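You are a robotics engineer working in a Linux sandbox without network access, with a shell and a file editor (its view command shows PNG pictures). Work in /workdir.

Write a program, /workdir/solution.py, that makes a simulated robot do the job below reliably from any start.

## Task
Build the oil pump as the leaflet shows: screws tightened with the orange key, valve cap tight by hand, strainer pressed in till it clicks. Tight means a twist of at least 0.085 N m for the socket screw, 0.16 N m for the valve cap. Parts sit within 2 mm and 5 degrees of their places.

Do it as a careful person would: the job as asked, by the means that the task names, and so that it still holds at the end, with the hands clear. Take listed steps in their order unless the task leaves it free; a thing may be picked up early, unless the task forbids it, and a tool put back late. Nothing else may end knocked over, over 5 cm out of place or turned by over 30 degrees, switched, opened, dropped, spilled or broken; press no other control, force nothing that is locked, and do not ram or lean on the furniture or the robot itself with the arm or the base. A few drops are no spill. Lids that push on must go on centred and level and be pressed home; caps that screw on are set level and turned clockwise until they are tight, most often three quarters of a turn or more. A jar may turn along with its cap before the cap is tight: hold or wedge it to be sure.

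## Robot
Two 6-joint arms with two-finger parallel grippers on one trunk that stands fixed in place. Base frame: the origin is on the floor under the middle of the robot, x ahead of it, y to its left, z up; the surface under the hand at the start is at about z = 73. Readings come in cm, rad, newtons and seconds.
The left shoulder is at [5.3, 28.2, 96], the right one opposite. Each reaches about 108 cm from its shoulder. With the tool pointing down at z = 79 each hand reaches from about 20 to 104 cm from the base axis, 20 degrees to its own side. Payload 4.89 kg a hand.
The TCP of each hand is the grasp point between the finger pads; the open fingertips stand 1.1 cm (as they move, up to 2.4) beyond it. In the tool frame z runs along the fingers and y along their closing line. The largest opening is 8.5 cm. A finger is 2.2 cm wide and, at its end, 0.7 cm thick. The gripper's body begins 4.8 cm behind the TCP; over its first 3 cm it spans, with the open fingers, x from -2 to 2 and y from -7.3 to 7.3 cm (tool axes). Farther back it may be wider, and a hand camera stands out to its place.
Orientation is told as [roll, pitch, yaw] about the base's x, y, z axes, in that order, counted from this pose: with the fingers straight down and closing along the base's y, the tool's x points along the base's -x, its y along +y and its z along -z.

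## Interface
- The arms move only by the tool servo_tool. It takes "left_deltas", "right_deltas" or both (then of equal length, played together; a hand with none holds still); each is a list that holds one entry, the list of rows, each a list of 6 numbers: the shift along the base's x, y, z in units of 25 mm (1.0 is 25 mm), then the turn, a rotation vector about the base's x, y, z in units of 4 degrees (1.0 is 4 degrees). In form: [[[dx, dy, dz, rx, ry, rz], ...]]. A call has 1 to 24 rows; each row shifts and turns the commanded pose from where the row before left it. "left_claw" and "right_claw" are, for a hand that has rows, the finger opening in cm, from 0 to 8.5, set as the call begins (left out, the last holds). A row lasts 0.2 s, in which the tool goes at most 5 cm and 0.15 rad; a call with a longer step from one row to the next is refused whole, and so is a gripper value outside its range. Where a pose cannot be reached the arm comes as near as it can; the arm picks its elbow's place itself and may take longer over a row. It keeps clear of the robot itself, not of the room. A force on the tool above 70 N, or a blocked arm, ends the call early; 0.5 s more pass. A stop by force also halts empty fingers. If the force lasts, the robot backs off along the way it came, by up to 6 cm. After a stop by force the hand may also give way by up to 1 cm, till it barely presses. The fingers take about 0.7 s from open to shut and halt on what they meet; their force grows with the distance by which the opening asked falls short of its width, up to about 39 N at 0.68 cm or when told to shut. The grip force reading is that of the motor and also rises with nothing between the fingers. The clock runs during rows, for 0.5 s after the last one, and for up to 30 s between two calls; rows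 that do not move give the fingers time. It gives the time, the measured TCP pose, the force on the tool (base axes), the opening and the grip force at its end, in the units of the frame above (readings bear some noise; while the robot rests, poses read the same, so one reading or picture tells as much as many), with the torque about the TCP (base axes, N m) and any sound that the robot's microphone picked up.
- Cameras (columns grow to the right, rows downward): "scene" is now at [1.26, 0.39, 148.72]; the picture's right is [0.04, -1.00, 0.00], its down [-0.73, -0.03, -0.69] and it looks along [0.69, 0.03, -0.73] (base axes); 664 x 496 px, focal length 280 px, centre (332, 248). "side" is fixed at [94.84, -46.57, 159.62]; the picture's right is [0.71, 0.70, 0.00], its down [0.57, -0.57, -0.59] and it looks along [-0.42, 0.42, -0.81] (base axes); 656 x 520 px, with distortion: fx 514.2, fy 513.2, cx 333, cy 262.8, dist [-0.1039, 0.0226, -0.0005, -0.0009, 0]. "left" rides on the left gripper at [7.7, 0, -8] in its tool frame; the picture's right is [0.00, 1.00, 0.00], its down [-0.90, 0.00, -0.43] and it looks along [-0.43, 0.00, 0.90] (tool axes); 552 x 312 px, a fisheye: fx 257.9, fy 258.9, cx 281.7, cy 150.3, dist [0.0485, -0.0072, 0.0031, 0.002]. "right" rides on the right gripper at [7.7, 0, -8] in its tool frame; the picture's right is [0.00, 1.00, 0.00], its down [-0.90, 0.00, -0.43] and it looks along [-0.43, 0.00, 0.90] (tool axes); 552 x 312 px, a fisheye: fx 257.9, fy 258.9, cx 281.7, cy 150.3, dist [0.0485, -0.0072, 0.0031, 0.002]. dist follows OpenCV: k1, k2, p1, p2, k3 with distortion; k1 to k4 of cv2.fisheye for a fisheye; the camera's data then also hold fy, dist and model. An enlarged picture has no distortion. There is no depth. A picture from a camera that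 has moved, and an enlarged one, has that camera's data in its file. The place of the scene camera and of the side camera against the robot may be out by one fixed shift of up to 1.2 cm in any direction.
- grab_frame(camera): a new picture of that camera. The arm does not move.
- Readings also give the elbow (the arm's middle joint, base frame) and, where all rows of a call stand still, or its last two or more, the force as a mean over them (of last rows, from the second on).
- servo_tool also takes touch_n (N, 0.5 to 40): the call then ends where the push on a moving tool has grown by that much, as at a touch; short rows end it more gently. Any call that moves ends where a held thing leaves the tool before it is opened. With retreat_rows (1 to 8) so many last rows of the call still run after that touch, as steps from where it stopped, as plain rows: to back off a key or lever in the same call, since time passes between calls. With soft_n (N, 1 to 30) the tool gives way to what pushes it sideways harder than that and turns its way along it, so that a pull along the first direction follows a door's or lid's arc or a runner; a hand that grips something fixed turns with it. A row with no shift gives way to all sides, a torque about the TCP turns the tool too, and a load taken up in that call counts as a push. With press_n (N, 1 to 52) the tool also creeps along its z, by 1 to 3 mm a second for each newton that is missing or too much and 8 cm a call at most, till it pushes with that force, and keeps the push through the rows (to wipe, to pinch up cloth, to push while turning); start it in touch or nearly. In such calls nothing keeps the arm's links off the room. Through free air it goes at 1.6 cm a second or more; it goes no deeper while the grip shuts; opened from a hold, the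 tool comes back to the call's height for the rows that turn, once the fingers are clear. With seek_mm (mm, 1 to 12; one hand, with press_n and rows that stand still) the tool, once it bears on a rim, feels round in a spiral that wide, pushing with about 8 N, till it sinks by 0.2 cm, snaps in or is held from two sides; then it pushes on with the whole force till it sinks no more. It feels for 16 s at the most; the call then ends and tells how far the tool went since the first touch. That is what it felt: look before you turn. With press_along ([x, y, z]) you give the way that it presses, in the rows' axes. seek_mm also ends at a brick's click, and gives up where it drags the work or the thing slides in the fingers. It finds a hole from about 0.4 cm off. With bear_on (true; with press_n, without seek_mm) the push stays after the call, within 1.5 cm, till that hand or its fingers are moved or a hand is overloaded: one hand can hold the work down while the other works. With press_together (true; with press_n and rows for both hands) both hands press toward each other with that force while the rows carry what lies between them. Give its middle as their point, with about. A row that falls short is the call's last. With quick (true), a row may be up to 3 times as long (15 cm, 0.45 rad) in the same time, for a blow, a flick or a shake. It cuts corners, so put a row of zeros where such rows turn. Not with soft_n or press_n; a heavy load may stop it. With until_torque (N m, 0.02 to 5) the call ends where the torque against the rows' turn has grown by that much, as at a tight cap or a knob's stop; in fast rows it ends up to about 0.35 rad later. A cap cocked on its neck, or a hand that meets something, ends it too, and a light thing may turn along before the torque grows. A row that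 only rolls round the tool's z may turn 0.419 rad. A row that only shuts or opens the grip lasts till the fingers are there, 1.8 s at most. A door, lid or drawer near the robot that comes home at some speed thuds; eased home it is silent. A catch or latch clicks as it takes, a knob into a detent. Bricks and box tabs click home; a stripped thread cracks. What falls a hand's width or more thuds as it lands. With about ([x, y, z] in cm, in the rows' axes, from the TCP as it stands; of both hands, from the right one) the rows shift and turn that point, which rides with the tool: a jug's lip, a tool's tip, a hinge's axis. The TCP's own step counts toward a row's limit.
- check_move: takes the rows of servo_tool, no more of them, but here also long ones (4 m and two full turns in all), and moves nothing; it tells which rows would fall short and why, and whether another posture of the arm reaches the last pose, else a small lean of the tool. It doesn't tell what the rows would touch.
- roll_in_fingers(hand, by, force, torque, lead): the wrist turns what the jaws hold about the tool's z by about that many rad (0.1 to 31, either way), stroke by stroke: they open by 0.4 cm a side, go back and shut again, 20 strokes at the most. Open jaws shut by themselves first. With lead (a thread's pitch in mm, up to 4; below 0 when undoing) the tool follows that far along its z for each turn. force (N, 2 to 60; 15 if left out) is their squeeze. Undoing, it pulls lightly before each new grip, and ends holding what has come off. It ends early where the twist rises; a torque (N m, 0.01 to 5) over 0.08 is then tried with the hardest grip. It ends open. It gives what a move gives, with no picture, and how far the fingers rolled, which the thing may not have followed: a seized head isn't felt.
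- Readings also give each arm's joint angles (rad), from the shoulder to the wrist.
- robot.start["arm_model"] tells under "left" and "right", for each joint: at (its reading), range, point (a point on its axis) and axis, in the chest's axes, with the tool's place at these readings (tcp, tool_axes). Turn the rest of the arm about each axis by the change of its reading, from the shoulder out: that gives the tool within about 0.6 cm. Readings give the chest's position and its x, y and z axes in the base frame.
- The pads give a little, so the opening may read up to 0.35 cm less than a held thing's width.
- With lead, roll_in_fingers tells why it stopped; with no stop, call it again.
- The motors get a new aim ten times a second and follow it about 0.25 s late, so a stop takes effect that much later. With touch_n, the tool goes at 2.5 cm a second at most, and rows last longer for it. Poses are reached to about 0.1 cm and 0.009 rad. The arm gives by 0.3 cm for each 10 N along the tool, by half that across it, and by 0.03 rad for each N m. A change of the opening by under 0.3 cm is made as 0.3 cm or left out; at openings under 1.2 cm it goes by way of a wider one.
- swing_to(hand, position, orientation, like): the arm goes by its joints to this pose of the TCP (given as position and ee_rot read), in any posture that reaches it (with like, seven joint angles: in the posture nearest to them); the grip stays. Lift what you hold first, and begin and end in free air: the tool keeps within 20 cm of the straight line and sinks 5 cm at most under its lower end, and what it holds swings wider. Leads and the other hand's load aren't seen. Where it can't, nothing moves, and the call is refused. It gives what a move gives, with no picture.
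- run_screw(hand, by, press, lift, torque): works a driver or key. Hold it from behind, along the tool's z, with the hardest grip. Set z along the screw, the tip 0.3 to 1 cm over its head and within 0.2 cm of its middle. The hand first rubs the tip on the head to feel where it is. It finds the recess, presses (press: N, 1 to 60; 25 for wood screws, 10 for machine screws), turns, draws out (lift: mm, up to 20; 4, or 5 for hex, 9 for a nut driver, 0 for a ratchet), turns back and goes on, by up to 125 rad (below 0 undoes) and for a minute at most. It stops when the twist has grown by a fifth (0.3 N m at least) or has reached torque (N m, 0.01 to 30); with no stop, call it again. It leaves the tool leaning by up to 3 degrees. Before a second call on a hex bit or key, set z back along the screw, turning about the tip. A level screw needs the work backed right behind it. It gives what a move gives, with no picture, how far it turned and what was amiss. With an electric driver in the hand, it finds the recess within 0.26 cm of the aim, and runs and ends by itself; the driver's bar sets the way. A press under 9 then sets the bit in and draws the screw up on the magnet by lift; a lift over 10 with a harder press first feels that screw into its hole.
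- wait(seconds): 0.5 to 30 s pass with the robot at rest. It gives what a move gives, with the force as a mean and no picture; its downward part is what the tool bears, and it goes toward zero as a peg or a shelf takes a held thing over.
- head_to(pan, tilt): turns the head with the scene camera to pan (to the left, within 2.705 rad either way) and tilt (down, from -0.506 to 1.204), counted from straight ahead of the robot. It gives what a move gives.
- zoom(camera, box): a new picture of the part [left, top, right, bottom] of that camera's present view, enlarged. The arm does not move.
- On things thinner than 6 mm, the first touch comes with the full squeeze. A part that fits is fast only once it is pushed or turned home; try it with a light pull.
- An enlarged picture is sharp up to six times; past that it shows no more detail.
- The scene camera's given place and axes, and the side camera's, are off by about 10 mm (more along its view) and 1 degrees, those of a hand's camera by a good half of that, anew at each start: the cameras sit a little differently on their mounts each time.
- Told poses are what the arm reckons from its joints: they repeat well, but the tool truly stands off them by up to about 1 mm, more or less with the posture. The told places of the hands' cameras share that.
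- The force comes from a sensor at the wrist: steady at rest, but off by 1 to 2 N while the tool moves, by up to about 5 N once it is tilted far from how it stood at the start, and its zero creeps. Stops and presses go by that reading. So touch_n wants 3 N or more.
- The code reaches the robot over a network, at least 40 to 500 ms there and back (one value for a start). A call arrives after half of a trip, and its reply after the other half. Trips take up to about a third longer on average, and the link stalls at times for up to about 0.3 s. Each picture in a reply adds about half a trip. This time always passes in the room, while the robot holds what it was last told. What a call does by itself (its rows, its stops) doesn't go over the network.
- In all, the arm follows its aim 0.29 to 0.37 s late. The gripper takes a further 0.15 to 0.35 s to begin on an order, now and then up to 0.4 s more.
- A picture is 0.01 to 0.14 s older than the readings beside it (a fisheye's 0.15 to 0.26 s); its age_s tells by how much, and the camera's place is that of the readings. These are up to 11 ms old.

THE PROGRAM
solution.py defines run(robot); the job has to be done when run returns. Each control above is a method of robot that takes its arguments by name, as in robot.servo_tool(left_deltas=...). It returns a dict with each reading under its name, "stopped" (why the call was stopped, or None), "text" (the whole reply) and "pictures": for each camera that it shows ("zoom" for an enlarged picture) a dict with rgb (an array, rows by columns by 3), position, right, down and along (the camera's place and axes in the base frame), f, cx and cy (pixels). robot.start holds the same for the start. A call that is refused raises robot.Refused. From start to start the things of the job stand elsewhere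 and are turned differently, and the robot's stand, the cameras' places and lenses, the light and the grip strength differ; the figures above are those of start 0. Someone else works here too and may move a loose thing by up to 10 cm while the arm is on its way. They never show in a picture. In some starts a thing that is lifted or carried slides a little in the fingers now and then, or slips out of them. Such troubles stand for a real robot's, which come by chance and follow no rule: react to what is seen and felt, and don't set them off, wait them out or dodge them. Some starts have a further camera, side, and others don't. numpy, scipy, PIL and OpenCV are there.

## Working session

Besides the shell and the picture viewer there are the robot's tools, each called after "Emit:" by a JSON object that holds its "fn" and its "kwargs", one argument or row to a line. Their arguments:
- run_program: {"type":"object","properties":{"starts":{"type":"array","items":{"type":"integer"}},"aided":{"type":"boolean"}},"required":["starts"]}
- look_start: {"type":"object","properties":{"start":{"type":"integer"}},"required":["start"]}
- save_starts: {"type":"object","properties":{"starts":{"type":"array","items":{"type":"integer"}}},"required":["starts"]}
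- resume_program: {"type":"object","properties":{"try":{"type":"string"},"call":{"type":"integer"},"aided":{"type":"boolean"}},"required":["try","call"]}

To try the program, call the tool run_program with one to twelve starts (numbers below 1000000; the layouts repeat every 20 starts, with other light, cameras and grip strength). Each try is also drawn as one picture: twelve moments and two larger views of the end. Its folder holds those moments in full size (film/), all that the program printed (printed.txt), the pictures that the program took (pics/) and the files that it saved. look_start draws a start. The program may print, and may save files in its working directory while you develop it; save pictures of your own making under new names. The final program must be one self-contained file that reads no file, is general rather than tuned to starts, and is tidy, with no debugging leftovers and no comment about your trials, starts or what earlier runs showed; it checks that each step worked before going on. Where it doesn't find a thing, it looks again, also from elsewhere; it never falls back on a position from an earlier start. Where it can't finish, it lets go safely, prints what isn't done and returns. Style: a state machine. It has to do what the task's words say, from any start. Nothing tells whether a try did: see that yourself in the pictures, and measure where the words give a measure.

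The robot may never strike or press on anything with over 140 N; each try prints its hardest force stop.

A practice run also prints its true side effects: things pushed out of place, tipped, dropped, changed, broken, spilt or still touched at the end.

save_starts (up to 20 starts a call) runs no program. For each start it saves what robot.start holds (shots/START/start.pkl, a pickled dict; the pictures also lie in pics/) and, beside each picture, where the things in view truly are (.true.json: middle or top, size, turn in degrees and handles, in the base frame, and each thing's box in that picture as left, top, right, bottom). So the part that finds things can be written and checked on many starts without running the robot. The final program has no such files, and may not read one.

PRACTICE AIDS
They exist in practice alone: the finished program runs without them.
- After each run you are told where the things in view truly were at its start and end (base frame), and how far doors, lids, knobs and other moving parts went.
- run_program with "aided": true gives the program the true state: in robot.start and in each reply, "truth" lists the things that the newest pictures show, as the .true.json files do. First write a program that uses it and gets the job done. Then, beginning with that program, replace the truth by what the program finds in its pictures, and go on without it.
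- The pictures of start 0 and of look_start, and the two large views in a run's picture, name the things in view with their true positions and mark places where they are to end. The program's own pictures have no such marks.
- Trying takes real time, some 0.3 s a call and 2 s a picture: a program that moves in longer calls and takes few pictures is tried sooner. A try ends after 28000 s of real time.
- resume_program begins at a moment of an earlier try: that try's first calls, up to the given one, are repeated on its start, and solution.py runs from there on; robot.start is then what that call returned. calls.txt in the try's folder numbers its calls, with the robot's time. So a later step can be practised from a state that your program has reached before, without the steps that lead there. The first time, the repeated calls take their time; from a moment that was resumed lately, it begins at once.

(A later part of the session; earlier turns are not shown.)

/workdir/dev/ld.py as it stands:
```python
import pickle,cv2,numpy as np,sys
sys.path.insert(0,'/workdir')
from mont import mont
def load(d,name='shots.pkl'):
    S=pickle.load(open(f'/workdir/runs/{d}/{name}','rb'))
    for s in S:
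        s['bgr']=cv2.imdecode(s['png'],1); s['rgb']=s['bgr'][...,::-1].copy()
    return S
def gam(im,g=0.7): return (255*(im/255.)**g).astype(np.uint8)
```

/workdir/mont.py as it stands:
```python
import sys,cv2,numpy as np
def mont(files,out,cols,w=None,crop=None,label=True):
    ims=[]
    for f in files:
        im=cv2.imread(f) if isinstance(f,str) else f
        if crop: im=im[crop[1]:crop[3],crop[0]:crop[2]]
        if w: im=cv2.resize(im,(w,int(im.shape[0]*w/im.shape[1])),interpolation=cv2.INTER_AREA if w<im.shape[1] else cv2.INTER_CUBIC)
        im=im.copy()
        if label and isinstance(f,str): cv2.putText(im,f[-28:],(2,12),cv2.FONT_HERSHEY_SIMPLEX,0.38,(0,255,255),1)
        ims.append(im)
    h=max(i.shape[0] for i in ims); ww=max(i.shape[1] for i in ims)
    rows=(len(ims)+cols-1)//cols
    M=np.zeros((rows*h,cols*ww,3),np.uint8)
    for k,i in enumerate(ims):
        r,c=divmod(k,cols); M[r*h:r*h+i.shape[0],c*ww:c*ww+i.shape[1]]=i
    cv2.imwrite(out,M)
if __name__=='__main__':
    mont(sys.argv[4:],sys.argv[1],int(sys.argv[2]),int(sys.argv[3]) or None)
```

Emit:
{"fn": "run_program", "kwargs": {
  "starts": [0,1,2,3,4,6,7,9,12,13,16,17],
  "aided": true
}}

```text
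start 0: the program ran to its end; ended at 148 s after 139 calls; force stops 0; side effects: none; picture: runs/004_start0/film.png
truly, at the start (base frame, cm): oil pump middle [67.0, -1.5, 76.0], turned -90.0 degrees; long-shafted pump gear middle [62.6, 21.2, 77.1], turned 131.0 degrees; short-shafted pump gear middle [68.4, 40.9, 74.6], turned -164.0 degrees; locating pin middle [57.8, -22.1, 74.2], turned 164.0 degrees; locating pin middle [84.5, -20.7, 74.2], turned -145.0 degrees; pump cover middle [76.4, -18.0, 75.3], turned -143.0 degrees; relief plunger middle [82.0, 23.8, 76.1], turned 108.0 degrees; relief spring middle [80.1, 14.5, 75.5], turned 42.0 degrees; socket screw middle [57.4, -28.3, 73.4], turned -118.0 degrees; socket screw middle [67.5, -34.0, 74.3], turned 39.0 degrees; socket screw middle [60.1, -38.4, 74.3], turned 126.0 degrees; valve cap middle [79.2, 18.9, 75.2], turned -146.0 degrees; oil strainer middle [77.1, 35.1, 75.9], turned 12.0 degrees; t-handled hex key middle [75.0, -34.0, 79.0], turned -90.0 degrees; pump gear parts board middle [71.0, 23.7, 74.0], turned -94.0 degrees; pump cover parts board middle [71.0, -27.0, 75.4], turned -90.0 degrees
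truly, at the end (base frame, cm): oil pump middle [67.0, -1.5, 76.0], turned -90.0 degrees; long-shafted pump gear middle [62.6, 21.2, 77.1], turned 131.0 degrees; short-shafted pump gear middle [68.4, 40.9, 74.6], turned -164.0 degrees; locating pin middle [57.8, -22.1, 74.2], turned 164.0 degrees; locating pin middle [84.5, -20.7, 74.2], turned -145.0 degrees; pump cover middle [76.4, -18.0, 75.3], turned -143.0 degrees; relief plunger middle [82.0, 23.8, 76.1], turned 108.0 degrees; relief spring middle [80.1, 14.5, 75.5], turned 42.0 degrees; socket screw middle [57.4, -28.3, 73.4], turned -118.0 degrees; socket screw middle [67.5, -34.0, 74.3], turned 39.0 degrees; socket screw middle [60.1, -38.4, 74.3], turned 126.0 degrees; valve cap middle [79.2, 18.9, 75.2], turned -146.0 degrees; oil strainer middle [77.1, 35.1, 75.9], turned 12.0 degrees; pump cover parts board middle [71.0, -27.0, 75.4], turned -90.0 degrees; t-handled hex key middle [75.0, -34.0, 79.0], turned -90.0 degrees; pump gear parts board middle [71.0, 23.7, 74.0], turned -94.0 degrees

start 1: the program ran to its end; ended at 144 s after 139 calls; force stops 0; side effects: none; picture: runs/004_start1/film.png
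truly, at the start (base frame, cm): oil pump middle [69.6, -1.9, 76.0], turned -2.0 degrees; long-shafted pump gear middle [57.9, 14.4, 76.2], turned 67.0 degrees; short-shafted pump gear middle [85.9, 17.3, 74.8], turned 74.0 degrees; locating pin middle [71.7, -13.6, 75.1], turned -56.0 degrees; locating pin middle [77.7, -26.8, 75.1], turned -28.0 degrees; pump cover middle [81.2, -13.5, 74.8], turned -176.0 degrees; relief plunger middle [77.8, 14.2, 75.2], turned -13.0 degrees; relief spring middle [79.6, 34.0, 75.5], turned -101.0 degrees; socket screw middle [67.3, -21.7, 74.3], turned -173.0 degrees; socket screw middle [56.0, -27.4, 73.4], turned 116.0 degrees; socket screw middle [61.5, -32.6, 74.3], turned -23.0 degrees; valve cap middle [86.0, 28.4, 74.5], turned 87.0 degrees; oil strainer middle [76.6, 42.5, 75.0], turned 4.0 degrees; pump gear parts board middle [71.0, 29.0, 74.0], turned -90.0 degrees; t-handled hex key middle [75.0, -29.0, 79.0], turned -90.0 degrees; pump cover parts board middle [71.0, -22.0, 75.4], turned -90.0 degrees
truly, at the end (base frame, cm): oil pump middle [69.6, -1.9, 76.0], turned -2.0 degrees; long-shafted pump gear middle [57.9, 14.4, 76.2], turned 67.0 degrees; short-shafted pump gear middle [85.9, 17.3, 74.8], turned 74.0 degrees; locating pin middle [71.7, -13.6, 75.1], turned -56.0 degrees; locating pin middle [77.7, -26.8, 75.1], turned -28.0 degrees; pump cover middle [81.2, -13.5, 74.8], turned -176.0 degrees; relief plunger middle [77.8, 14.2, 75.2], turned -13.0 degrees; relief spring middle [79.6, 34.0, 75.5], turned -101.0 degrees; socket screw middle [67.3, -21.7, 74.3], turned -173.0 degrees; socket screw middle [56.0, -27.4, 73.4], turned 116.0 degrees; socket screw middle [61.5, -32.6, 74.3], turned -23.0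 degrees; valve cap middle [86.0, 28.4, 74.5], turned 87.0 degrees; oil strainer middle [76.6, 42.5, 75.0], turned 4.0 degrees; pump cover parts board middle [71.0, -22.0, 75.4], turned -90.0 degrees; t-handled hex key middle [75.0, -29.0, 79.0], turned -90.0 degrees; yellow test lead middle [70.3, -43.0, 73.3]

start 2: the program ran to its end; ended at 172 s after 139 calls; force stops 0; side effects: none; picture: runs/004_start2/film.png
truly, at the start (base frame, cm): oil pump middle [62.8, 4.4, 76.0], turned 23.0 degrees; long-shafted pump gear middle [63.2, 43.4, 76.2], turned 108.0 degrees; short-shafted pump gear middle [59.1, 31.1, 76.0], turned -78.0 degrees; locating pin middle [82.1, -9.6, 75.1], turned 84.0 degrees; locating pin middle [59.8, -19.4, 75.1], turned 145.0 degrees; pump cover middle [72.8, -11.1, 74.8], turned 35.0 degrees; relief plunger middle [76.0, 29.5, 76.1], turned 28.0 degrees; relief spring middle [79.6, 29.9, 75.5], turned 165.0 degrees; socket screw middle [69.1, -22.7, 74.3], turned -102.0 degrees; socket screw middle [62.9, -29.7, 74.3], turned 31.0 degrees; socket screw middle [58.8, -34.3, 73.8], turned 127.0 degrees; valve cap middle [78.7, 35.0, 75.2], turned 154.0 degrees; oil strainer middle [70.7, 40.5, 75.9], turned 16.0 degrees; pump gear parts board middle [70.5, 30.0, 74.0], turned -87.0 degrees; t-handled hex key middle [75.2, -29.2, 79.0], turned -89.0 degrees; red test lead middle [70.3, 50.0, 73.3]
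truly, at the end (base frame, cm): oil pump middle [62.8, 4.4, 76.0], turned 23.0 degrees; long-shafted pump gear middle [63.2, 43.4, 76.2], turned 108.0 degrees; short-shafted pump gear middle [59.1, 31.1, 76.0], turned -78.0 degrees; locating pin middle [82.1, -9.6, 75.1], turned 84.0 degrees; locating pin middle [59.8, -19.4, 75.1], turned 145.0 degrees; pump cover middle [72.8, -11.1, 74.8], turned 35.0 degrees; relief plunger middle [76.0, 29.5, 76.1], turned 28.0 degrees; relief spring middle [79.6, 29.9, 75.5], turned 165.0 degrees; socket screw middle [69.1, -22.7, 74.3], turned -102.0 degrees; socket screw middle [62.9, -29.7, 74.3], turned 31.0 degrees; socket screw middle [58.8, -34.3, 73.8], turned 127.0 degrees; valve cap middle [78.7, 35.0, 75.2], turned 154.0 degrees; oil strainer middle [70.7, 40.5, 75.9], turned 16.0 degrees; pump cover parts board middle [71.0, -22.3, 75.4], turned -89.0 degrees; t-handled hex key middle [75.2, -29.2, 79.0], turned -89.0 degrees; yellow test lead middle [70.3, -43.0, 73.3]

start 3: the program ran to its end; ended at 160 s after 139 calls; force stops 0; side effects: none; picture: runs/004_start3/film.png
truly, at the start (base frame, cm): oil pump middle [66.2, 3.3, 76.0], turned -7.0 degrees; long-shafted pump gear middle [83.0, 20.6, 77.1], turned 180.0 degrees; short-shafted pump gear middle [61.8, 15.3, 76.0], turned -44.0 degrees; locating pin middle [63.1, -27.3, 75.1], turned 31.0 degrees; locating pin middle [72.0, -35.7, 75.1], turned 138.0 degrees; pump cover middle [78.3, -13.2, 74.9], turned -174.0 degrees; relief plunger middle [79.5, 14.7, 76.1], turned -20.0 degrees; relief spring middle [60.6, 33.0, 75.5], turned 11.0 degrees; socket screw middle [68.8, -20.6, 74.3], turned 46.0 degrees; socket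 screw middle [70.5, -27.3, 74.3], turned -20.0 degrees; socket screw middle [61.2, -40.8, 73.4], turned -127.0 degrees; valve cap middle [84.4, 29.7, 74.8], turned 94.0 degrees; oil strainer middle [75.7, 35.0, 75.9], turned -152.0 degrees; t-handled hex key middle [77.1, -30.8, 79.0], turned -87.0 degrees; pump gear parts board middle [71.2, 24.3, 74.0], turned -89.0 degrees; pump cover parts board middle [72.7, -24.0, 75.4], turned -87.0 degrees
truly, at the end (base frame, cm): oil pump middle [66.2, 3.3, 76.0], turned -7.0 degrees; long-shafted pump gear middle [83.0, 20.6, 77.1], turned 180.0 degrees; short-shafted pump gear middle [61.8, 15.3, 76.0], turned -44.0 degrees; locating pin middle [63.1, -27.3, 75.1], turned 31.0 degrees; locating pin middle [72.0, -35.7, 75.1], turned 138.0 degrees; pump cover middle [78.3, -13.2, 74.9], turned -174.0 degrees; relief plunger middle [79.5, 14.7, 76.1], turned -20.0 degrees; relief spring middle [60.6, 33.0, 75.5], turned 11.0 degrees; socket screw middle [68.8, -20.6, 74.3], turned 46.0 degrees; socket screw middle [70.5, -27.3, 74.3], turned -20.0 degrees; socket screw middle [61.2, -40.8, 73.4], turned -127.0 degrees; valve cap middle [84.4, 29.7, 74.8], turned 94.0 degrees; oil strainer middle [75.7, 35.0, 75.9], turned -152.0 degrees; pump cover parts board middle [72.7, -24.0, 75.4], turned -87.0 degrees; t-handled hex key middle [77.1, -30.8, 79.0], turned -87.0 degrees; pump gear parts board middle [71.2, 24.3, 74.0], turned -89.0 degrees

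start 4: the program ran to its end; ended at 148 s after 139 calls; force stops 0; side effects: none; picture: runs/004_start4/film.png
truly, at the start (base frame, cm): oil pump middle [63.1, 7.1, 76.0], turned -169.0 degrees; long-shafted pump gear middle [79.4, 38.5, 77.1], turned -158.0 degrees; short-shafted pump gear middle [66.5, 48.2, 75.1], turned 15.0 degrees; locating pin middle [57.9, -16.5, 74.2], turned 108.0 degrees; locating pin middle [77.9, -2.7, 74.2], turned -90.0 degrees; pump cover middle [60.3, -9.6, 74.8], turned -9.0 degrees; relief plunger middle [76.9, 48.9, 73.5], turned 154.0 degrees; relief spring middle [73.4, 47.8, 73.5], turned 0.0 degrees; socket screw middle [68.5, -15.2, 74.3], turned -12.0 degrees; socket screw middle [65.3, -19.8, 74.3], turned 17.0 degrees; socket screw middle [70.8, -24.6, 74.3], turned -148.0 degrees; valve cap middle [79.4, 28.2, 75.2], turned 18.0 degrees; oil strainer middle [69.2, 32.7, 75.9], turned 104.0 degrees; t-handled hex key middle [75.0, -24.0, 79.0], turned -90.0 degrees; pump cover parts board middle [71.0, -17.0, 75.4], turned -90.0 degrees; pump gear parts board middle [68.4, 33.3, 74.0], turned -89.0 degrees
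truly, at the end (base frame, cm): oil pump middle [63.1, 7.1, 76.0], turned -169.0 degrees; long-shafted pump gear middle [79.4, 38.5, 77.1], turned -158.0 degrees; short-shafted pump gear middle [66.5, 48.2, 75.1], turned 15.0 degrees; locating pin middle [57.9, -16.5, 74.2], turned 108.0 degrees; locating pin middle [77.9, -2.7, 74.2], turned -90.0 degrees; pump cover middle [60.3, -9.6, 74.8], turned -9.0 degrees; relief plunger middle [76.9, 48.9, 73.5], turned 154.0 degrees; relief spring middle [73.4, 47.8, 73.5], turned 0.0 degrees; socket screw middle [68.5, -15.2, 74.3], turned -12.0 degrees; socket screw middle [65.3, -19.8, 74.3], turned 17.0 degrees; socket screw middle [70.8, -24.6, 74.3], turned -148.0 degrees; valve cap middle [79.4, 28.2, 75.2], turned 18.0 degrees; oil strainer middle [69.2, 32.7, 75.9], turned 104.0 degrees; pump cover parts board middle [71.0, -17.0, 75.4], turned -90.0 degrees; t-handled hex key middle [75.0, -24.0, 79.0], turned -90.0 degrees; yellow test lead middle [70.3, -38.0, 73.3]

start 6: the program ran to its end; ended at 178 s after 139 calls; force stops 0; side effects: none; picture: runs/004_start6/film.png
truly, at the start (base frame, cm): oil pump middle [57.9, 5.1, 76.0], turned 95.0 degrees; long-shafted pump gear middle [64.4, 40.1, 77.1], turned -169.0 degrees; short-shafted pump gear middle [64.5, 23.6, 76.0], turned 59.0 degrees; locating pin middle [52.6, -24.5, 74.2], turned 114.0 degrees; locating pin middle [79.1, -15.7, 74.2], turned 94.0 degrees; pump cover middle [68.5, -12.6, 75.2], turned -15.0 degrees; relief plunger middle [74.3, 14.8, 75.2], turned -4.0 degrees; relief spring middle [65.3, 30.1, 75.5], turned -69.0 degrees; socket screw middle [60.8, -19.5, 74.3], turned -46.0 degrees; socket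 screw middle [54.1, -28.9, 74.2], turned 145.0 degrees; socket screw middle [62.8, -31.2, 74.3], turned -85.0 degrees; valve cap middle [79.3, 20.0, 74.3], turned -10.0 degrees; oil strainer middle [79.1, 34.0, 74.6], turned 17.0 degrees; t-handled hex key middle [70.0, -29.0, 79.0], turned -90.0 degrees; pump cover parts board middle [66.0, -22.0, 75.4], turned -90.0 degrees; red test lead middle [65.3, 50.0, 73.3]
truly, at the end (base frame, cm): oil pump middle [57.9, 5.1, 76.0], turned 95.0 degrees; long-shafted pump gear middle [64.4, 40.1, 77.1], turned -169.0 degrees; short-shafted pump gear middle [64.5, 23.6, 76.0], turned 59.0 degrees; locating pin middle [52.6, -24.5, 74.2], turned 114.0 degrees; locating pin middle [79.1, -15.7, 74.2], turned 94.0 degrees; pump cover middle [68.5, -12.6, 75.2], turned -15.0 degrees; relief plunger middle [74.3, 14.8, 75.2], turned -4.0 degrees; relief spring middle [65.3, 30.1, 75.5], turned -69.0 degrees; socket screw middle [60.8, -19.5, 74.3], turned -46.0 degrees; socket screw middle [54.1, -28.9, 74.2], turned 145.0 degrees; socket screw middle [62.8, -31.2, 74.3], turned -85.0 degrees; valve cap middle [79.3, 20.0, 74.3], turned -10.0 degrees; oil strainer middle [79.1, 34.0, 74.6], turned 17.0 degrees; pump cover parts board middle [66.0, -22.0, 75.4], turned -90.0 degrees; t-handled hex key middle [70.0, -29.0, 79.0], turned -90.0 degrees; yellow test lead middle [65.3, -43.0, 73.3]

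start 7: the program ran to its end; ended at 149 s after 139 calls; force stops 0; side effects: none; picture: runs/004_start7/film.png
truly, at the start (base frame, cm): oil pump middle [59.7, -7.3, 76.0], turned 59.0 degrees; long-shafted pump gear middle [50.0, 19.9, 77.1], turned -63.0 degrees; short-shafted pump gear middle [57.3, 33.7, 75.1], turned 174.0 degrees; locating pin middle [59.2, -22.6, 75.1], turned -150.0 degrees; locating pin middle [61.6, -28.9, 75.1], turned -179.0 degrees; pump cover middle [70.6, -28.8, 74.9], turned -164.0 degrees; relief plunger middle [68.7, 30.5, 76.1], turned -27.0 degrees; relief spring middle [62.7, 29.3, 75.5], turned -56.0 degrees; socket screw middle [59.2, -30.5, 74.3], turned 140.0 degrees; socket screw middle [59.2, -38.7, 74.3], turned 161.0 degrees; socket screw middle [62.2, -39.8, 74.3], turned 59.0 degrees; valve cap middle [72.3, 10.0, 75.2], turned -19.0 degrees; oil strainer middle [75.5, 21.6, 74.6], turned 123.0 degrees; t-handled hex key middle [65.7, -39.4, 79.0], turned -86.0 degrees; pump cover parts board middle [61.3, -32.6, 75.4], turned -86.0 degrees; pump gear parts board middle [61.5, 18.2, 74.0], turned -91.0 degrees
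truly, at the end (base frame, cm): oil pump middle [59.7, -7.3, 76.0], turned 59.0 degrees; long-shafted pump gear middle [50.0, 19.9, 77.1], turned -63.0 degrees; short-shafted pump gear middle [57.3, 33.7, 75.1], turned 174.0 degrees; locating pin middle [59.2, -22.6, 75.1], turned -150.0 degrees; locating pin middle [61.6, -28.9, 75.1], turned -179.0 degrees; pump cover middle [70.6, -28.8, 74.9], turned -164.0 degrees; relief plunger middle [68.7, 30.5, 76.1], turned -27.0 degrees; relief spring middle [62.7, 29.3, 75.5], turned -56.0 degrees; socket screw middle [59.2, -30.5, 74.3], turned 140.0 degrees; socket screw middle [59.2, -38.7, 74.3], turned 161.0 degrees; socket screw middle [62.2, -39.8, 74.3], turned 59.0 degrees; valve cap middle [72.3, 10.0, 75.2], turned -19.0 degrees; oil strainer middle [75.5, 21.6, 74.6], turned 123.0 degrees; pump cover parts board middle [61.3, -32.6, 75.4], turned -86.0 degrees; pump gear parts board middle [61.5, 18.2, 74.0], turned -91.0 degrees; t-handled hex key middle [65.7, -39.4, 79.0], turned -86.0 degrees

start 9: the program ran to its end; ended at 195 s after 139 calls; force stops 0; side effects: none; picture: runs/004_start9/film.png
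truly, at the start (base frame, cm): oil pump middle [54.3, 1.1, 76.0], turned -166.0 degrees; long-shafted pump gear middle [71.7, 35.0, 77.1], turned 69.0 degrees; short-shafted pump gear middle [71.3, 21.1, 76.0], turned 45.0 degrees; locating pin middle [61.9, -34.3, 75.1], turned -103.0 degrees; locating pin middle [60.7, -26.6, 75.1], turned 5.0 degrees; pump cover middle [66.4, -19.9, 75.2], turned 8.0 degrees; relief plunger middle [54.6, 37.4, 76.1], turned -101.0 degrees; relief spring middle [67.7, 16.5, 75.5], turned -74.0 degrees; socket screw middle [48.5, -19.0, 73.9], turned -175.0 degrees; socket screw middle [47.2, -25.4, 73.4], turned -128.0 degrees; socket screw middle [53.2, -36.8, 73.4], turned -80.0 degrees; valve cap middle [70.0, 27.2, 75.2], turned 81.0 degrees; oil strainer middle [62.7, 39.1, 75.9], turned 79.0 degrees; t-handled hex key middle [65.0, -29.0, 79.0], turned -90.0 degrees; pump cover parts board middle [61.0, -22.0, 75.4], turned -90.0 degrees; yellow plug middle [75.9, -41.0, 73.7], turned 90.0 degrees
truly, at the end (base frame, cm): oil pump middle [54.3, 1.1, 76.0], turned -166.0 degrees; long-shafted pump gear middle [71.7, 35.0, 77.1], turned 69.0 degrees; short-shafted pump gear middle [71.3, 21.1, 76.0], turned 45.0 degrees; locating pin middle [61.9, -34.3, 75.1], turned -103.0 degrees; locating pin middle [60.7, -26.6, 75.1], turned 5.0 degrees; pump cover middle [66.4, -19.9, 75.2], turned 8.0 degrees; relief plunger middle [54.6, 37.4, 76.1], turned -101.0 degrees; relief spring middle [67.7, 16.5, 75.5], turned -74.0 degrees; socket screw middle [48.5, -19.0, 73.9], turned -175.0 degrees; socket screw middle [47.2, -25.4, 73.4], turned -128.0 degrees; socket screw middle [53.2, -36.8, 73.4], turned -80.0 degrees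; valve cap middle [70.0, 27.2, 75.2], turned 81.0 degrees; oil strainer middle [62.7, 39.1, 75.9], turned 79.0 degrees; pump cover parts board middle [61.0, -22.0, 75.4], turned -90.0 degrees; t-handled hex key middle [65.0, -29.0, 79.0], turned -90.0 degrees; pump gear parts board middle [61.1, 27.7, 74.0], turned -98.0 degrees

start 12: the program ran to its end; ended at 153 s after 139 calls; force stops 0; side effects: none; picture: runs/004_start12/film.png
truly, at the start (base frame, cm): oil pump middle [63.9, 10.5, 76.0], turned -90.0 degrees; long-shafted pump gear middle [60.2, 24.9, 77.1], turned 123.0 degrees; short-shafted pump gear middle [78.4, 34.4, 76.0], turned 151.0 degrees; locating pin middle [69.3, -2.0, 74.2], turned -82.0 degrees; locating pin middle [69.8, -15.7, 75.1], turned 17.0 degrees; pump cover middle [79.1, -7.5, 75.0], turned 123.0 degrees; relief plunger middle [67.5, 37.6, 76.1], turned -77.0 degrees; relief spring middle [76.8, 19.6, 73.5], turned -176.0 degrees; socket screw middle [57.6, -15.5, 73.4], turned 139.0 degrees; socket screw middle [66.4, -25.5, 74.3], turned -84.0 degrees; socket screw middle [69.9, -26.8, 74.3], turned 151.0 degrees; valve cap middle [84.3, 38.7, 74.8], turned -86.0 degrees; oil strainer middle [69.2, 45.0, 75.9], turned -171.0 degrees; t-handled hex key middle [75.0, -24.0, 79.0], turned -90.0 degrees; pump gear parts board middle [71.0, 34.0, 74.0], turned -90.0 degrees; pump cover parts board middle [71.0, -17.0, 75.4], turned -90.0 degrees
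truly, at the end (base frame, cm): oil pump middle [63.9, 10.5, 76.0], turned -90.0 degrees; long-shafted pump gear middle [60.2, 24.9, 77.1], turned 123.0 degrees; short-shafted pump gear middle [78.4, 34.4, 76.0], turned 151.0 degrees; locating pin middle [69.3, -2.0, 74.2], turned -82.0 degrees; locating pin middle [69.8, -15.7, 75.1], turned 17.0 degrees; pump cover middle [79.1, -7.5, 75.0], turned 123.0 degrees; relief plunger middle [67.5, 37.6, 76.1], turned -77.0 degrees; relief spring middle [76.8, 19.6, 73.5], turned -176.0 degrees; socket screw middle [57.6, -15.5, 73.4], turned 139.0 degrees; socket screw middle [66.4, -25.5, 74.3], turned -84.0 degrees; socket screw middle [69.9, -26.8, 74.3], turned 151.0 degrees; valve cap middle [84.3, 38.7, 74.8], turned -86.0 degrees; oil strainer middle [69.2, 45.0, 75.9], turned -171.0 degrees; pump cover parts board middle [71.0, -17.0, 75.4], turned -90.0 degrees; t-handled hex key middle [75.0, -24.0, 79.0], turned -90.0 degrees; yellow test lead middle [70.3, -38.0, 73.3]

start 13: the program ran to its end; ended at 139 s after 139 calls; force stops 0; side effects: none; picture: runs/004_start13/film.png
truly, at the start (base frame, cm): oil pump middle [51.9, -5.7, 76.0], turned 25.0 degrees; long-shafted pump gear middle [64.9, 38.8, 74.5], turned -133.0 degrees; short-shafted pump gear middle [77.9, 17.9, 74.6], turned 141.0 degrees; locating pin middle [69.5, -46.3, 74.2], turned -31.0 degrees; locating pin middle [51.5, -43.2, 75.1], turned -103.0 degrees; pump cover middle [52.1, -21.7, 75.1], turned 49.0 degrees; relief plunger middle [58.0, 10.8, 76.1], turned 150.0 degrees; relief spring middle [61.6, 7.8, 75.5], turned 50.0 degrees; socket screw middle [51.2, -33.7, 74.3], turned -25.0 degrees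; socket screw middle [50.5, -37.4, 74.3], turned -65.0 degrees; socket screw middle [57.2, -41.3, 74.3], turned 83.0 degrees; valve cap middle [66.7, 9.5, 75.2], turned 47.0 degrees; oil strainer middle [65.7, 19.7, 75.9], turned 143.0 degrees; pump gear parts board middle [61.6, 19.8, 74.0], turned -94.0 degrees; t-handled hex key middle [65.0, -39.0, 79.0], turned -90.0 degrees; red test lead middle [60.3, 40.1, 73.3]
truly, at the end (base frame, cm): oil pump middle [51.9, -5.7, 76.0], turned 25.0 degrees; long-shafted pump gear middle [64.9, 38.8, 74.5], turned -133.0 degrees; short-shafted pump gear middle [77.9, 17.9, 74.6], turned 141.0 degrees; locating pin middle [69.5, -46.3, 74.2], turned -31.0 degrees; locating pin middle [51.5, -43.2, 75.1], turned -103.0 degrees; pump cover middle [52.1, -21.7, 75.1], turned 49.0 degrees; relief plunger middle [58.0, 10.8, 76.1], turned 150.0 degrees; relief spring middle [61.6, 7.8, 75.5], turned 50.0 degrees; socket screw middle [51.2, -33.7, 74.3], turned -25.0 degrees; socket screw middle [50.5, -37.4, 74.3], turned -65.0 degrees; socket screw middle [57.2, -41.3, 74.3], turned 83.0 degrees; valve cap middle [66.7, 9.5, 75.2], turned 47.0 degrees; oil strainer middle [65.7, 19.7, 75.9], turned 143.0 degrees; pump cover parts board middle [61.0, -32.0, 75.4], turned -90.0 degrees; pump gear parts board middle [61.6, 19.8, 74.0], turned -94.0 degrees; t-handled hex key middle [65.0, -39.0, 79.0], turned -90.0 degrees

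start 16: the program ran to its end; ended at 148 s after 139 calls; force stops 0; side effects: none; picture: runs/004_start16/film.png
truly, at the start (base frame, cm): oil pump middle [61.5, 13.5, 76.0], turned 177.0 degrees; long-shafted pump gear middle [41.8, 52.7, 74.4], turned 116.0 degrees; short-shafted pump gear middle [47.8, 26.0, 75.1], turned 30.0 degrees; locating pin middle [49.1, 2.7, 74.2], turned -34.0 degrees; locating pin middle [57.0, -14.0, 75.1], turned 78.0 degrees; pump cover middle [61.7, -5.6, 75.1], turned -90.0 degrees; relief plunger middle [65.0, 31.4, 76.1], turned 62.0 degrees; relief spring middle [62.1, 24.6, 74.6], turned -65.0 degrees; socket screw middle [48.2, -16.4, 73.4], turned 41.0 degrees; socket screw middle [56.8, -19.0, 74.3], turned 96.0 degrees; socket screw middle [59.1, -22.4, 74.3], turned 48.0 degrees; valve cap middle [65.8, 43.2, 75.2], turned 104.0 degrees; oil strainer middle [73.1, 51.0, 75.9], turned -153.0 degrees; t-handled hex key middle [65.0, -19.0, 79.0], turned -90.0 degrees; pump cover parts board middle [61.0, -12.0, 75.4], turned -90.0 degrees; pump gear parts board middle [60.6, 40.2, 74.0], turned -94.0 degrees
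truly, at the end (base frame, cm): oil pump middle [61.5, 13.5, 76.0], turned 177.0 degrees; long-shafted pump gear middle [41.8, 52.7, 74.4], turned 116.0 degrees; short-shafted pump gear middle [47.8, 26.0, 75.1], turned 30.0 degrees; locating pin middle [49.1, 2.7, 74.2], turned -34.0 degrees; locating pin middle [57.0, -14.0, 75.1], turned 78.0 degrees; pump cover middle [61.7, -5.6, 75.1], turned -90.0 degrees; relief plunger middle [65.0, 31.4, 76.1], turned 62.0 degrees; relief spring middle [62.1, 24.6, 74.6], turned -65.0 degrees; socket screw middle [48.2, -16.4, 73.4], turned 41.0 degrees; socket screw middle [56.8, -19.0, 74.3], turned 96.0 degrees; socket screw middle [59.1, -22.4, 74.3], turned 48.0 degrees; valve cap middle [65.8, 43.2, 75.2], turned 104.0 degrees; oil strainer middle [73.1, 51.0, 75.9], turned -153.0 degrees; t-handled hex key middle [65.0, -19.0, 79.0], turned -90.0 degrees; pump cover parts board middle [61.0, -12.0, 75.4], turned -90.0 degrees; yellow test lead middle [60.3, -33.0, 73.3]

start 17: the program ran to its end; ended at 161 s after 139 calls; force stops 0; side effects: none; picture: runs/004_start17/film.png
truly, at the start (base frame, cm): oil pump middle [57.0, 8.5, 76.0], turned -90.0 degrees; long-shafted pump gear middle [54.3, 18.8, 75.0], turned -171.0 degrees; short-shafted pump gear middle [76.4, 30.3, 74.7], turned 87.0 degrees; locating pin middle [70.6, -3.3, 73.4], turned 7.0 degrees; locating pin middle [51.9, -15.7, 75.1], turned 149.0 degrees; pump cover middle [71.4, -19.8, 74.5], turned -109.0 degrees; relief plunger middle [66.4, 24.9, 76.1], turned -88.0 degrees; relief spring middle [64.5, 19.9, 74.6], turned 37.0 degrees; socket screw middle [60.5, -18.3, 74.3], turned -157.0 degrees; socket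 screw middle [49.8, -20.2, 74.3], turned -93.0 degrees; socket screw middle [49.8, -26.3, 74.3], turned 180.0 degrees; valve cap middle [65.9, 31.9, 75.2], turned 62.0 degrees; oil strainer middle [76.0, 41.8, 74.4], turned 61.0 degrees; t-handled hex key middle [65.0, -24.0, 79.0], turned -90.0 degrees; pump gear parts board middle [61.5, 35.4, 74.0], turned -93.0 degrees; pump cover parts board middle [61.0, -17.0, 75.4], turned -90.0 degrees
truly, at the end (base frame, cm): oil pump middle [57.0, 8.5, 76.0], turned -90.0 degrees; long-shafted pump gear middle [54.3, 18.8, 75.0], turned -171.0 degrees; short-shafted pump gear middle [76.4, 30.3, 74.7], turned 87.0 degrees; locating pin middle [70.6, -3.3, 73.4], turned 7.0 degrees; locating pin middle [51.9, -15.7, 75.1], turned 149.0 degrees; pump cover middle [71.4, -19.8, 74.5], turned -109.0 degrees; relief plunger middle [66.4, 24.9, 76.1], turned -88.0 degrees; relief spring middle [64.5, 19.9, 74.6], turned 37.0 degrees; socket screw middle [60.5, -18.3, 74.3], turned -157.0 degrees; socket screw middle [49.8, -20.2, 74.3], turned -93.0 degrees; socket screw middle [49.8, -26.3, 74.3], turned 180.0 degrees; valve cap middle [65.9, 31.9, 75.2], turned 62.0 degrees; oil strainer middle [76.0, 41.8, 74.4], turned 61.0 degrees; t-handled hex key middle [65.0, -24.0, 79.0], turned -90.0 degrees; pump cover parts board middle [61.0, -17.0, 75.4], turned -90.0 degrees; yellow test lead middle [60.3, -38.0, 73.3]
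```

```bash
cd /workdir; du -sh runs; df -h . | tail -1
```

```text
763M	runs
/dev/vda        252G  2.2G   79G   3% /
```

```bash
cd /workdir/dev; rm -rf ../runs/004_*/pics; python3 -c "
from ld import *
S=load('004_start1')
print([(i,s['tag'],round(s['f'])) for i,s in enumerate(S) if i<30 or i>64])
mont([gam(s['bgr']) for s in S[3:5]+S[6:8]+S[-8:-6]+S[-4:]],'../v/a.png',5,330)
"
```

```text
[(0, 'overview', 258), (1, 'overview', 258), (2, 'survey', 258), (3, 'survey', 506), (4, 'survey', 532), (5, 'survey', 258), (6, 'survey', 532), (7, 'survey', 515), (8, 'survey', 258), (9, 'survey', 602), (10, 'survey', 573), (11, 'survey', 258), (12, 'survey', 569), (13, 'survey', 604), (14, 'calib', 631), (15, 'calib', 575), (16, 'calib', 549), (17, 'calib', 549), (18, 'calib', 632), (19, 'calib', 543), (20, 'calib', 578), (21, 'long', 1259), (22, 'long', 1391), (23, 'long', 1462), (24, 'short', 1256), (25, 'short', 1386), (26, 'short', 1456), (27, 'plunger', 1259), (28, 'plunger', 1386), (29, 'plunger', 1460), (65, 'key', 995), (66, 'key', 1021), (67, 'fingers', 404), (68, 'fingers', 404), (69, 'fingers', 775), (70, 'fingers', 775), (71, 'fingers', 1112), (72, 'fingers', 1112), (73, 'hand', 382), (74, 'hand', 381)]
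```

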